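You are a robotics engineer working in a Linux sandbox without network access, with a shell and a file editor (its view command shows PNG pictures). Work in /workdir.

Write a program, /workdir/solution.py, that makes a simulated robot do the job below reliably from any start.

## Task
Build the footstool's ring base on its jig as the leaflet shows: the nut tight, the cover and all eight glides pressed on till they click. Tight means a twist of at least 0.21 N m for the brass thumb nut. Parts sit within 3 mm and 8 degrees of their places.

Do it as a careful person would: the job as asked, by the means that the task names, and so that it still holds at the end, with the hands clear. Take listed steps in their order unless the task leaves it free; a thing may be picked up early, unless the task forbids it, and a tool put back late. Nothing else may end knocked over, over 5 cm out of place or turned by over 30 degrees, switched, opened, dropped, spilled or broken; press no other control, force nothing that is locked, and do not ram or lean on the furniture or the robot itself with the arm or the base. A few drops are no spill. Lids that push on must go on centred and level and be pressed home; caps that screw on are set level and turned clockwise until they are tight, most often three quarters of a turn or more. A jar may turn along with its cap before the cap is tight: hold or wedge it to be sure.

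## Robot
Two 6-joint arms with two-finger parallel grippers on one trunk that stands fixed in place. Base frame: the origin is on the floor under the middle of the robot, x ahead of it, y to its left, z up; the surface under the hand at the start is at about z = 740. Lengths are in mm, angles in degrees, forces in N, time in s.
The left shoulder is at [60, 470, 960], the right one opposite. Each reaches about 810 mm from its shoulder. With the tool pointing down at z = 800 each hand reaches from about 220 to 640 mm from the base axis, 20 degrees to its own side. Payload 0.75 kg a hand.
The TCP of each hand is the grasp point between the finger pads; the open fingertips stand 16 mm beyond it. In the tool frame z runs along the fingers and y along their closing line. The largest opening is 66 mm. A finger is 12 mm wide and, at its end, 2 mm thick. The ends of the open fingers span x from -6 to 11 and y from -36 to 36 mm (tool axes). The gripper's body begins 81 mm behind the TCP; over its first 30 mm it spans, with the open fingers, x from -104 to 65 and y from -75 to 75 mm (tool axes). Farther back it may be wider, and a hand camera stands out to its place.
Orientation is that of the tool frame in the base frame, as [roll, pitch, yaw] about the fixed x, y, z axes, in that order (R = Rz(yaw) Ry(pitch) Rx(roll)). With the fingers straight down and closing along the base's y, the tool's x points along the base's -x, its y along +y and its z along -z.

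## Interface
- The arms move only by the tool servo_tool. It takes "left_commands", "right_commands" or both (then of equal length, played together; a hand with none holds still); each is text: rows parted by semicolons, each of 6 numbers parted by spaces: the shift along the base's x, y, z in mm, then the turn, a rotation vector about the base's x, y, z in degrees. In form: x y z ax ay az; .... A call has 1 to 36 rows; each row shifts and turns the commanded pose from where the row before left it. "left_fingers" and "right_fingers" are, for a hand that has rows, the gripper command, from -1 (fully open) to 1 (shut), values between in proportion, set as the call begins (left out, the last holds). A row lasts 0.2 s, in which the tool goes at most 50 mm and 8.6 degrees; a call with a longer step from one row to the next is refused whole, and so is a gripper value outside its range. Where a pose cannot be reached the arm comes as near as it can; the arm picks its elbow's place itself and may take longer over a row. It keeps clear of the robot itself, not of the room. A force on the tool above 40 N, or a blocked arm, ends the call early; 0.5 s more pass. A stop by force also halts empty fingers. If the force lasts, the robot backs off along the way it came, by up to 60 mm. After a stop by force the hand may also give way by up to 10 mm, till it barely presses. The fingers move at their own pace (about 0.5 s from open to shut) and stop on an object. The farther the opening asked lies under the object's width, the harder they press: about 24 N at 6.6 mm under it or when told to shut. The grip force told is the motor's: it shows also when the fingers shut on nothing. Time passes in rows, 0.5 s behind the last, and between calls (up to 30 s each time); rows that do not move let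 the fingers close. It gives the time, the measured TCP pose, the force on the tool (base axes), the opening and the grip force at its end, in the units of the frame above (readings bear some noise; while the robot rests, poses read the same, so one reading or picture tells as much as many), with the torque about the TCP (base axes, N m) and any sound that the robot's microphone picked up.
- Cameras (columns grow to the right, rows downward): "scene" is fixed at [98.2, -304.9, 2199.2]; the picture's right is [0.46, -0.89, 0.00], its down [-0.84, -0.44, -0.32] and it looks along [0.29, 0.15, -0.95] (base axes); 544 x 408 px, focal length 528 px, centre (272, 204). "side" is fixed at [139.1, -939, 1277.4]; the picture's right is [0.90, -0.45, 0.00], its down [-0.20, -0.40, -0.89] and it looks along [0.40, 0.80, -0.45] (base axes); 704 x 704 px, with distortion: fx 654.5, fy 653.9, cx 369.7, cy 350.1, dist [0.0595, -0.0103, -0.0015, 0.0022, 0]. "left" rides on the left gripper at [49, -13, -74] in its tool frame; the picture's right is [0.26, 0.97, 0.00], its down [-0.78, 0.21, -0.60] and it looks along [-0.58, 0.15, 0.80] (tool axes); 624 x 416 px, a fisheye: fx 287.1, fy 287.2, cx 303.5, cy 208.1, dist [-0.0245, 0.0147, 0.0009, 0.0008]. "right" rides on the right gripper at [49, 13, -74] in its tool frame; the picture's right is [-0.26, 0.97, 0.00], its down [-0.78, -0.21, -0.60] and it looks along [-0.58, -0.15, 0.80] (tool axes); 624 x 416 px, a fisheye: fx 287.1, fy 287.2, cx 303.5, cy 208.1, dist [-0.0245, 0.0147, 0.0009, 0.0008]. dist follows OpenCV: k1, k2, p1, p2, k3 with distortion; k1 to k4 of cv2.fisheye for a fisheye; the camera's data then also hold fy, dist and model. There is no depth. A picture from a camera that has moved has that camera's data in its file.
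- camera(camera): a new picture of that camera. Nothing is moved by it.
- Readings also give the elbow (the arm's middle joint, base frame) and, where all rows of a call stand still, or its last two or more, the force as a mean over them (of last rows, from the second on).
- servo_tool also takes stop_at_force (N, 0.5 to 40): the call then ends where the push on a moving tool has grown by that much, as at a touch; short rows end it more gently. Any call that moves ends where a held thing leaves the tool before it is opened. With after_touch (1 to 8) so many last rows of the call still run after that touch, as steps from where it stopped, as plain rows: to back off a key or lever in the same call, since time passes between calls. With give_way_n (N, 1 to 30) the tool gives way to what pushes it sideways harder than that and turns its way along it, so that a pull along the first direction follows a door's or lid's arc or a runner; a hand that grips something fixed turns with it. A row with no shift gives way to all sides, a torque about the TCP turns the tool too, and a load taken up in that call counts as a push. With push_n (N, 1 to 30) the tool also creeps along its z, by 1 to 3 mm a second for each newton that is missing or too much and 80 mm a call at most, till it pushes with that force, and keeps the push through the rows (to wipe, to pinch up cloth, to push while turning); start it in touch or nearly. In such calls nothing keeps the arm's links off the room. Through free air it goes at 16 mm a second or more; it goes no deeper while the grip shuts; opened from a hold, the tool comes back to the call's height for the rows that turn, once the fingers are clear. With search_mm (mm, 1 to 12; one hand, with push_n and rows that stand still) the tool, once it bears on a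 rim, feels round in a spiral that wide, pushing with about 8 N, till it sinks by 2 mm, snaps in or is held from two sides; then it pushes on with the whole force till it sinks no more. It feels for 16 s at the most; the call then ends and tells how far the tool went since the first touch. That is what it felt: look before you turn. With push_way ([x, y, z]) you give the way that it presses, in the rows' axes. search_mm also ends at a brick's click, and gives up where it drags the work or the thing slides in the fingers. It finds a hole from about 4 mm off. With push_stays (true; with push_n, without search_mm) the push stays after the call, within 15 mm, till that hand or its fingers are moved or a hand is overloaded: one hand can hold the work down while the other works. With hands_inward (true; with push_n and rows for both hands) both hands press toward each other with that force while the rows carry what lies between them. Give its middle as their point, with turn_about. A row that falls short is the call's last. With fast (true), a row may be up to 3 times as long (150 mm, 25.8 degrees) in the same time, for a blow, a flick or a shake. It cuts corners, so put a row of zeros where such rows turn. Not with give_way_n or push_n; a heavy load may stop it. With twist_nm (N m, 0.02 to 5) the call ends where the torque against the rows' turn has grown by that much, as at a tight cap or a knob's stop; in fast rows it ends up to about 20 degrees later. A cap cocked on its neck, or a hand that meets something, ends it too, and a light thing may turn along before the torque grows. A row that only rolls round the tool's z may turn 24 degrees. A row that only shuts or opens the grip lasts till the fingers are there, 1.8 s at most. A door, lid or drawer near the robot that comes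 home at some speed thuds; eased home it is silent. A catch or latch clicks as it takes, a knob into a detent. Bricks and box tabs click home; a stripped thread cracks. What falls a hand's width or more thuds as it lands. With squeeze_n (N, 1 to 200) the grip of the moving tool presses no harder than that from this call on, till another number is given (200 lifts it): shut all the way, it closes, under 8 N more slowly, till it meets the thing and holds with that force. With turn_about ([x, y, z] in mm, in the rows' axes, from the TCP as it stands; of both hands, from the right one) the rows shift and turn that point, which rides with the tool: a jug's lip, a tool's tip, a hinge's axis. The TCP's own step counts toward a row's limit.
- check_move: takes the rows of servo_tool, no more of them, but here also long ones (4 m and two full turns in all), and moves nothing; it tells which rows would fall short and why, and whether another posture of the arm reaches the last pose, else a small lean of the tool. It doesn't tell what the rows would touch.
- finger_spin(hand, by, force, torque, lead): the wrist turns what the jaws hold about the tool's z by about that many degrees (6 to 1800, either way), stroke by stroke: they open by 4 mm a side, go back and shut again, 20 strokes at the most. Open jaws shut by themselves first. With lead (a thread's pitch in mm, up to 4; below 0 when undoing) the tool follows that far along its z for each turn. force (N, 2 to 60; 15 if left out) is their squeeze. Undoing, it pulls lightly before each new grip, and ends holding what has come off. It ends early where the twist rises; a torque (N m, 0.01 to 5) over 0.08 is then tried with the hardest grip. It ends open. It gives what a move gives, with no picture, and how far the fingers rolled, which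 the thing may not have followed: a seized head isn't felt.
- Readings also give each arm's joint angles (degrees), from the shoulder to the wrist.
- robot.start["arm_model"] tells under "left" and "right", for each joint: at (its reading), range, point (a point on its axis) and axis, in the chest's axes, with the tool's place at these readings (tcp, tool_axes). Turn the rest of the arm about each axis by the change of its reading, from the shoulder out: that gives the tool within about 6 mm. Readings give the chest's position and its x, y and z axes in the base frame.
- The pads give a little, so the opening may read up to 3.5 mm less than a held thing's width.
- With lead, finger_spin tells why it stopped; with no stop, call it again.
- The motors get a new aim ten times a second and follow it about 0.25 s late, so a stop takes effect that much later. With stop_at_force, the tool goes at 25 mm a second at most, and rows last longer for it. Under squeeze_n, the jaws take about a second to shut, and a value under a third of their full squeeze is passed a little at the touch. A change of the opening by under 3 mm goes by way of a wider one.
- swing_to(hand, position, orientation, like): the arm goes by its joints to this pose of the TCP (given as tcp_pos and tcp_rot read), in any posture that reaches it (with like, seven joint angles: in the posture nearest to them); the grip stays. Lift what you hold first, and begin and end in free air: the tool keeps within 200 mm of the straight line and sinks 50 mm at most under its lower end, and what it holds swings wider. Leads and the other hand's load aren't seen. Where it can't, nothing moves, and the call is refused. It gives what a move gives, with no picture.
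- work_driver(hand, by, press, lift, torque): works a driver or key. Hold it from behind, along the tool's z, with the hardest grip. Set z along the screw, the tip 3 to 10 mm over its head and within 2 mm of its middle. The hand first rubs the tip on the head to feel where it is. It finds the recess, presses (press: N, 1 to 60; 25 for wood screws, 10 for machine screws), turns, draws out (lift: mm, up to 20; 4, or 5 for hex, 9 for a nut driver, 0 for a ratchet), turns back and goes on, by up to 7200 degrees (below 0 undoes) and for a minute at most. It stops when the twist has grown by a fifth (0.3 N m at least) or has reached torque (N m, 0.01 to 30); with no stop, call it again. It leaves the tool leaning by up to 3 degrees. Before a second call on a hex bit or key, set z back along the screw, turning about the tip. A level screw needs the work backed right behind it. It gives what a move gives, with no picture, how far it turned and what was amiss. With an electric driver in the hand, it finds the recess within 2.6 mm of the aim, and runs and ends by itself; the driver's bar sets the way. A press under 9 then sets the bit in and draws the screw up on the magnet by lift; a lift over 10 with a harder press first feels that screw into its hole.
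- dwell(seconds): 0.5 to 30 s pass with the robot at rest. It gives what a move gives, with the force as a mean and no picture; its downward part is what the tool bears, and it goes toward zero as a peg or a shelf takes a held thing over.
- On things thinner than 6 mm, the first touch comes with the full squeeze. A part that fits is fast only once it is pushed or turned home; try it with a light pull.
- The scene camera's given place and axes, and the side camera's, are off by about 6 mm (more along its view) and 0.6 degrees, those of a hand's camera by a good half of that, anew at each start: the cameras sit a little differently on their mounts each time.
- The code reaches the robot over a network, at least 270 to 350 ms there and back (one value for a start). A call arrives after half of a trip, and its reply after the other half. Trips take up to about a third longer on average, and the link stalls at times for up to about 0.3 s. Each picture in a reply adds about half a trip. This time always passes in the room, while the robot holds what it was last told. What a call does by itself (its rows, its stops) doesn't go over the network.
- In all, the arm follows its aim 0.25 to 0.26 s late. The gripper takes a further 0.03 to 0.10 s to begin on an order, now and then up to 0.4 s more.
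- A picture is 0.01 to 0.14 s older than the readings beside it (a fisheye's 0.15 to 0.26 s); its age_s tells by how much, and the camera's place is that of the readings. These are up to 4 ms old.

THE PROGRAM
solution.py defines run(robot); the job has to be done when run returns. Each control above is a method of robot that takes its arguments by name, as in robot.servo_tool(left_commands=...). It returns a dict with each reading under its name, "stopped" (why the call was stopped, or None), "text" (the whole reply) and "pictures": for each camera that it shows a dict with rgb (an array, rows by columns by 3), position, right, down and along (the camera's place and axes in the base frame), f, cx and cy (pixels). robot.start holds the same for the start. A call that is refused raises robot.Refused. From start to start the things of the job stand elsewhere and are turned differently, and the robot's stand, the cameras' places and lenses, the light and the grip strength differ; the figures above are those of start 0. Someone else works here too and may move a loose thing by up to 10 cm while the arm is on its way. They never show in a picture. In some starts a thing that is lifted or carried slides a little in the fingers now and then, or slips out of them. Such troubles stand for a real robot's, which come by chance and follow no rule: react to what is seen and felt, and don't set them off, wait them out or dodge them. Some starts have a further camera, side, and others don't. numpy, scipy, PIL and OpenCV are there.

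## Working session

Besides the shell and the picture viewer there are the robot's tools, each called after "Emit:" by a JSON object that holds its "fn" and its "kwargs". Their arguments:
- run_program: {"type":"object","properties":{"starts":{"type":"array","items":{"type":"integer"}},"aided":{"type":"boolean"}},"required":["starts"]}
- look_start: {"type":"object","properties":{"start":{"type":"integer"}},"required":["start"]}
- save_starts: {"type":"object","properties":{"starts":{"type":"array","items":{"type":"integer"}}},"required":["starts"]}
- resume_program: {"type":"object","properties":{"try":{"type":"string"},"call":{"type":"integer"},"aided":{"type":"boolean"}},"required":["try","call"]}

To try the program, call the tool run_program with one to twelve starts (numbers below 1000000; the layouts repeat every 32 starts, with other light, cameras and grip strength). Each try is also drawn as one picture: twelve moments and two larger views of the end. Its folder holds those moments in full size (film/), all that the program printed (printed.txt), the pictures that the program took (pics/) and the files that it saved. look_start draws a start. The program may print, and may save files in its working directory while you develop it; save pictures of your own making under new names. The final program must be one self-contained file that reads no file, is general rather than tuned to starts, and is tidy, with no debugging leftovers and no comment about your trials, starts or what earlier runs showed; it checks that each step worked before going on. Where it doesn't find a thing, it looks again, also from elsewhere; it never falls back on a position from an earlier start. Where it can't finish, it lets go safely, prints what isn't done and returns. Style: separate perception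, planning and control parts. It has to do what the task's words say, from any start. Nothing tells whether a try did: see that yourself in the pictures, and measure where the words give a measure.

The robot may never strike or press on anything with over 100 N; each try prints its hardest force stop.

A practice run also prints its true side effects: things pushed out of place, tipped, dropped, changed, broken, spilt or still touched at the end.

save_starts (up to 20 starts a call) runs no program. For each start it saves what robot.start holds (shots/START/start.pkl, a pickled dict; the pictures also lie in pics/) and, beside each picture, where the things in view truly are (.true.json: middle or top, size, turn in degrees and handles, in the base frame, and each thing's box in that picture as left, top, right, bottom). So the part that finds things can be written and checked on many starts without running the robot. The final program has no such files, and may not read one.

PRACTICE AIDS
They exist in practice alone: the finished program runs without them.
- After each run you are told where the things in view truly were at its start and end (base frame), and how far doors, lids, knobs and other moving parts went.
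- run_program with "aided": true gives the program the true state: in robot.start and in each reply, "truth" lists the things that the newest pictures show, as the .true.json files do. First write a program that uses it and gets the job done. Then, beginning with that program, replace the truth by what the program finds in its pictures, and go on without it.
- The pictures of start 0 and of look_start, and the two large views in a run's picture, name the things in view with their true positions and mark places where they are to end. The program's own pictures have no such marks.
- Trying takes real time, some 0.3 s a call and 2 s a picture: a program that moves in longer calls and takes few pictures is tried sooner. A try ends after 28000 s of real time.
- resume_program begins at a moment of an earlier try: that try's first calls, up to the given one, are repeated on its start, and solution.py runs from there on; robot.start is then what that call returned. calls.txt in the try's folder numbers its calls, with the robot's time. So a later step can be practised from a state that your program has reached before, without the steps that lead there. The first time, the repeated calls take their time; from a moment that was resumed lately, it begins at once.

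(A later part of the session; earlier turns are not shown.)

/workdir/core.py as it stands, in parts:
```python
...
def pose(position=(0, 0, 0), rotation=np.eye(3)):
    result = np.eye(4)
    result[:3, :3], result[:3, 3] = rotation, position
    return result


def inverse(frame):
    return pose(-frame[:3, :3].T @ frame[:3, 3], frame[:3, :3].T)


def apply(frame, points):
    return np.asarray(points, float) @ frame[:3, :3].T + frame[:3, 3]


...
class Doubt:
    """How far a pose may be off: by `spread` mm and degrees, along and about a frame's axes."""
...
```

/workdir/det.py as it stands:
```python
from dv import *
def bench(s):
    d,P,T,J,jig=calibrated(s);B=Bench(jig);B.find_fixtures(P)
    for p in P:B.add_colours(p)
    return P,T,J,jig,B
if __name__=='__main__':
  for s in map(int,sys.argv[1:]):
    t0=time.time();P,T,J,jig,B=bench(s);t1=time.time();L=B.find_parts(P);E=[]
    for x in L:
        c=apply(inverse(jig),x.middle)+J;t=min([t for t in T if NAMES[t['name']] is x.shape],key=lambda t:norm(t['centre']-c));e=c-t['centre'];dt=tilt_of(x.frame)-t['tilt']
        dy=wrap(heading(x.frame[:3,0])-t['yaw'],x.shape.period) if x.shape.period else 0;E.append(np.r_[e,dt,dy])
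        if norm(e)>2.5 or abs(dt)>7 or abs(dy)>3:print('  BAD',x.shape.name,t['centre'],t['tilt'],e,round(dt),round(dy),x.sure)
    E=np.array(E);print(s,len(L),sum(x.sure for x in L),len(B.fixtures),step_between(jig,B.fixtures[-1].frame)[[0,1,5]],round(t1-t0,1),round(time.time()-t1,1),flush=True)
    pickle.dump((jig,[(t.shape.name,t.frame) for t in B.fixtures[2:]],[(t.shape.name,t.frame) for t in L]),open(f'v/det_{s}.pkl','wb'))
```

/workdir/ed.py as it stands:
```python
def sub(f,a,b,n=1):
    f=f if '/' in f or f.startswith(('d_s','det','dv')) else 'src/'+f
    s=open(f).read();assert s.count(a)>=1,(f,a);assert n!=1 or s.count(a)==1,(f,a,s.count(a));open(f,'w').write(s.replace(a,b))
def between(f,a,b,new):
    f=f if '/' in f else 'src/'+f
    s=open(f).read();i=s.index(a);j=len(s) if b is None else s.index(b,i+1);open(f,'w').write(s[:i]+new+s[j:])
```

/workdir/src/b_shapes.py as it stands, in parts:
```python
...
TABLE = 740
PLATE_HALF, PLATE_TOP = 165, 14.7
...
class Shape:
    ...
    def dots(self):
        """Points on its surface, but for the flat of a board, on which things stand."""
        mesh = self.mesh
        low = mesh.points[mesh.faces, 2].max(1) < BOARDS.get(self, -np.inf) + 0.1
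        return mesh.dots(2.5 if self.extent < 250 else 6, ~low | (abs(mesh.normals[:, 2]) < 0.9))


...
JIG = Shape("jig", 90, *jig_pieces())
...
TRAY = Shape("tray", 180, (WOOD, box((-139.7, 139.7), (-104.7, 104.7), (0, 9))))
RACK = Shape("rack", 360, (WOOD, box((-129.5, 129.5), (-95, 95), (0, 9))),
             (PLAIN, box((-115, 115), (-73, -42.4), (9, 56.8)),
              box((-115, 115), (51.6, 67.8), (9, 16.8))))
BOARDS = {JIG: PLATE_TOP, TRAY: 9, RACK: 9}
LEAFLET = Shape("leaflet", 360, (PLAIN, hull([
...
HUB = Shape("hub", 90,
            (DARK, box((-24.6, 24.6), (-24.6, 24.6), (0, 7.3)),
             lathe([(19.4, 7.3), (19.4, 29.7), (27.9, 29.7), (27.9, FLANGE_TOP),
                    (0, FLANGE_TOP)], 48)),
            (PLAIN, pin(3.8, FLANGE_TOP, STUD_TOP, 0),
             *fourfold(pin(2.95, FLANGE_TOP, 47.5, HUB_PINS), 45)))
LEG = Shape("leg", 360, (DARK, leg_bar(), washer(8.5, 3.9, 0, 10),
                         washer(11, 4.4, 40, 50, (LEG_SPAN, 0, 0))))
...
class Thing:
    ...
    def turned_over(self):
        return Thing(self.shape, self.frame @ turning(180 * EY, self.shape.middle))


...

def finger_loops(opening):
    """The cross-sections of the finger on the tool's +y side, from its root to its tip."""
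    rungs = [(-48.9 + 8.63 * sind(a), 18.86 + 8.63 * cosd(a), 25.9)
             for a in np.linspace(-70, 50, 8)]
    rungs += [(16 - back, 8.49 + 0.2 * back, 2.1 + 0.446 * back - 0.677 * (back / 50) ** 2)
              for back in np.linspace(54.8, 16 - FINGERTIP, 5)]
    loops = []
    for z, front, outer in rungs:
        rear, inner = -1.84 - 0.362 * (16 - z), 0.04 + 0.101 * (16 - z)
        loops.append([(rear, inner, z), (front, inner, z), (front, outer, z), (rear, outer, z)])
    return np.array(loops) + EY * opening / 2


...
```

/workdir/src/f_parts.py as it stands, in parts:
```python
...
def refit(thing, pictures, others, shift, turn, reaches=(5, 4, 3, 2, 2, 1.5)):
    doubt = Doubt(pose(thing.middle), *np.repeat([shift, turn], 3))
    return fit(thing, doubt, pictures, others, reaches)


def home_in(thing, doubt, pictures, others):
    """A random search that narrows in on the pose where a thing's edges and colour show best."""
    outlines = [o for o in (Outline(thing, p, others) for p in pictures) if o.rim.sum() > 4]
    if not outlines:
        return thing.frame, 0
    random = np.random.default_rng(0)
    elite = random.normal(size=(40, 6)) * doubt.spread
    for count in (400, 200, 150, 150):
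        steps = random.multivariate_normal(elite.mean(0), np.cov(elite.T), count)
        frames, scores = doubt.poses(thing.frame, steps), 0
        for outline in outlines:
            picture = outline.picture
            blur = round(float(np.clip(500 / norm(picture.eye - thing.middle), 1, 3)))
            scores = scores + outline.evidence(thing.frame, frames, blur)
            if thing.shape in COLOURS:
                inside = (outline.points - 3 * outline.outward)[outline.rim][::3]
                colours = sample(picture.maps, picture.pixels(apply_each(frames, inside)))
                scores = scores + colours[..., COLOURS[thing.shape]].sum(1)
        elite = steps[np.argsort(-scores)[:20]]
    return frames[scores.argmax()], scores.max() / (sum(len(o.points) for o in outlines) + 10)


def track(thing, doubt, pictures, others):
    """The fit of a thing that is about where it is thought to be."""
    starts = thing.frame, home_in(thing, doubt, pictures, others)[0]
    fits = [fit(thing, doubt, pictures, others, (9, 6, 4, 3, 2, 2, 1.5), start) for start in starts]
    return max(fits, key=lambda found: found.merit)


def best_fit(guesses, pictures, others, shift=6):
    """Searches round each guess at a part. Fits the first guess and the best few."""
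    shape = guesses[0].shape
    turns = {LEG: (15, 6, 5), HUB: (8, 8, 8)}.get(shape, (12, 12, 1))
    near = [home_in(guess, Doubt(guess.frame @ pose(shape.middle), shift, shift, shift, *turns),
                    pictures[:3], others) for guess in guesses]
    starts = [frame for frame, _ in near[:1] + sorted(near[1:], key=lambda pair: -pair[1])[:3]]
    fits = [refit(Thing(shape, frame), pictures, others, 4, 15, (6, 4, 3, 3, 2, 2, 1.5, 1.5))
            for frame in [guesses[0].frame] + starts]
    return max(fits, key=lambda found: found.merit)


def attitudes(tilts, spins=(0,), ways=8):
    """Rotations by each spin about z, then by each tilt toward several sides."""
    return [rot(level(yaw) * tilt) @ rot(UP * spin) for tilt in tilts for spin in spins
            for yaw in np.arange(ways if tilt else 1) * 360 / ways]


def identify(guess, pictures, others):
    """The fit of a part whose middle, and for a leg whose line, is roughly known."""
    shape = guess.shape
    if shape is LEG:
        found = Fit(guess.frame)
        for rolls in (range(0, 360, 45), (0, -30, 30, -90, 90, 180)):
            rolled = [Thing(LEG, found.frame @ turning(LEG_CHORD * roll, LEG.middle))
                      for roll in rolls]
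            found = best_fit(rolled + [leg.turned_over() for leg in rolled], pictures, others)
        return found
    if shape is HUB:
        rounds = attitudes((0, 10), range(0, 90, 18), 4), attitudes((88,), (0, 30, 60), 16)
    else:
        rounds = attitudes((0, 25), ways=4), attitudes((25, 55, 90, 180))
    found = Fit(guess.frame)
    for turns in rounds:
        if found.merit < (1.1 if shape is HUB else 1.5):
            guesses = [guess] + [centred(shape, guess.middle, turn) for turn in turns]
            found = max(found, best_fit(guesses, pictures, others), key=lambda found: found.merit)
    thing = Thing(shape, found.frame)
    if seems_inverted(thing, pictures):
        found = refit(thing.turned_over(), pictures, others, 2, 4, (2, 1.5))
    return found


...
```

View /workdir/v/a.png

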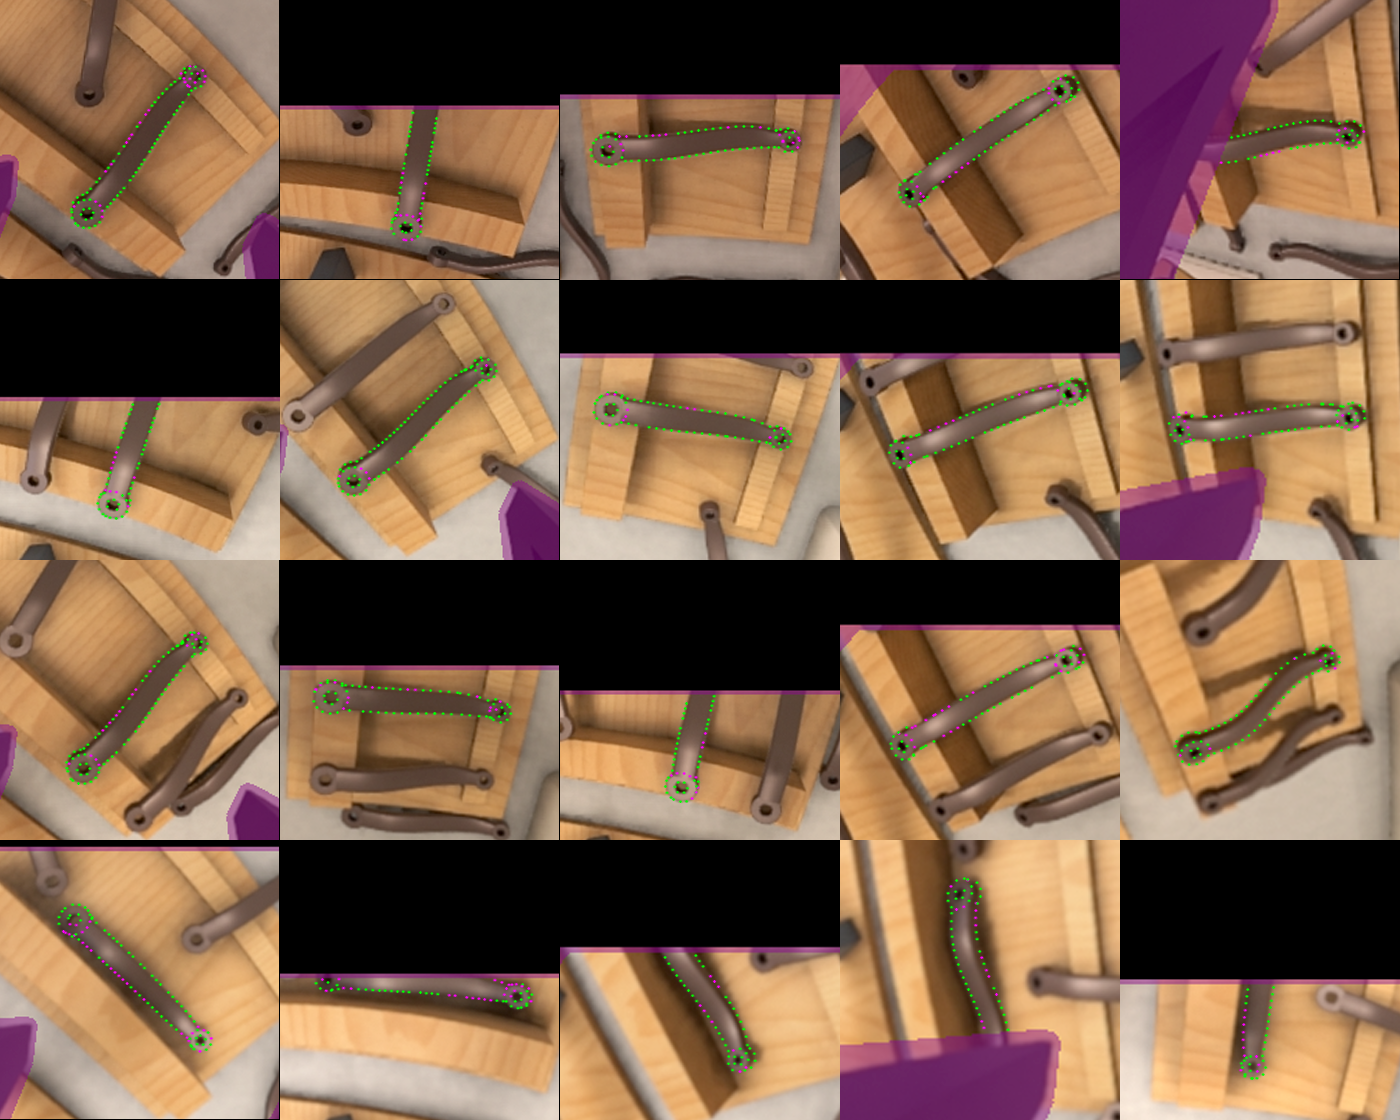

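```bash
cd /workdir && python3 - <<'E'
from ed import *
between('f_parts.py','def best_fit','def attitudes','''def best_fit(guesses, pictures, others):
    """Fits a part from each of several guesses, and goes on with those that fit best."""
    shape = guesses[0].shape

    def merit(found):
        points = apply(found.frame, shape.mesh.points)
        sunk = np.percentile(floor_under(points, others) - points[:, 2], 95)
        return found.merit - 0.04 * max(sunk - 2, 0)

    turns = {LEG: (15, 6, 5), HUB: (8, 8, 8)}.get(shape, (12, 12, 1))
    starts = [guess.frame for guess in guesses[:2]]
    for guess in guesses:
        doubt = Doubt(guess.frame @ pose(shape.middle), 5, 5, 5, *turns)
        starts.append(home_in(guess, doubt, pictures[:3], others))
    fits = [refit(Thing(shape, frame), pictures[:3], others, 4, 15, (7, 5, 4, 3, 2))
            for frame in starts]
    fits = [refit(Thing(shape, found.frame), pictures, others, 4, 15, (4, 3, 3, 2, 2, 1.5, 1.5))
            for found in sorted(fits, key=merit)[-3:]]
    return max(fits, key=merit)


''')
sub('f_parts.py','        return thing.frame, 0\n','        return thing.frame\n')
sub('f_parts.py','frames[scores.argmax()], scores.max() / (sum(len(o.points) for o in outlines) + 10)','frames[scores.argmax()]')
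sub('f_parts.py','home_in(thing, doubt, pictures, others)[0]','home_in(thing, doubt, pictures, others)')
sub('f_parts.py','for count in (400, 200, 150, 150):','for count, softness in ((400, 500), (200, 500), (120, 0), (120, 0)):')
sub('f_parts.py','np.clip(500 / norm','np.clip(softness / norm')
sub('f_parts.py','best_fit(rolled + [leg.turned_over() for leg in rolled], pictures, others)','best_fit([way for leg in rolled for way in (leg, leg.turned_over())],\n                             pictures, others)')
sub('f_parts.py','(range(0, 360, 45), (0, -30, 30, -90, 90, 180))','(range(0, 360, 60), (0, -35, 35))')
sub('b_shapes.py','def finger_loops','''def floor_under(points, things):
    """The height of the bench, or of the board on it, below each point."""
    floor = np.full(points.shape[:-1], float(TABLE))
    for board in things:
        if board.shape in BOARDS:
            local = apply(inverse(board.frame), points)[..., :2]
            floor[(abs(local) < board.shape.dots[:, :2].max(0)).all(-1)] += BOARDS[board.shape]
    return floor


def finger_loops''')
sub('b_shapes.py','''            local = apply(inverse(board.frame), points)[..., :2]
            floor[(abs(local) < board.shape.dots[:, :2].max(0)).all(-1)] += BOARDS[board.shape]''','''            *half, top = BOARDS[board.shape]
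            floor[(abs(apply(inverse(board.frame), points)[..., :2]) < half).all(-1)] = TABLE + top''')
sub('b_shapes.py','BOARDS = {JIG: PLATE_TOP, TRAY: 9, RACK: 9}','BOARDS = {JIG: (PLATE_HALF, PLATE_HALF, PLATE_TOP), TRAY: TRAY.high, RACK: (*RACK.high[:2], 9)}')
sub('b_shapes.py','< BOARDS.get(self, -np.inf) + 0.1','< (BOARDS[self][2] + 0.1 if self in BOARDS else -1e9)')
E
python3 det.py 0 1 2 4 7 > o1.txt 2>&1 & python3 det.py 8 15 18 19 26; wait; cat o1.txt
```

```text
8 16 16 5 [234.3  -1.1   7.4] 2.0 15.2
15 16 15 4 [-20.2 303.1  -0.6] 1.6 16.0
18 16 13 5 [247.8  29.1  -7.6] 1.8 18.3
19 16 16 5 [233.8   8.5   6.4] 1.8 15.6
26 16 12 5 [243.1   1.8  -6.2] 1.7 19.9
  BAD glide [390.0, -426.0, 747.0] 0 [-0.9 -0.5  0.7] 9 0 True
0 16 13 5 [218.    9.1   1.8] 2.2 22.9
  BAD leg [697.0, 393.0, 749.0] 19 [-2.5  0.8  4. ] 1 2 False
  BAD leg [401.0, 366.0, 753.0] 15 [-0.2  1.5 -2.1] 0 1 False
1 16 11 5 [235.6  15.2  11.4] 2.0 17.7
  BAD leg [455.0, 355.0, 758.0] 19 [  3.2 -13.1   6.4] -5 -2 False
2 16 14 5 [229.4  23.6   5.3] 1.8 18.0
4 16 14 5 [245.5 -15.   -1.5] 1.7 21.4
7 16 14 5 [235.1  18.   -5.4] 1.8 20.6
```

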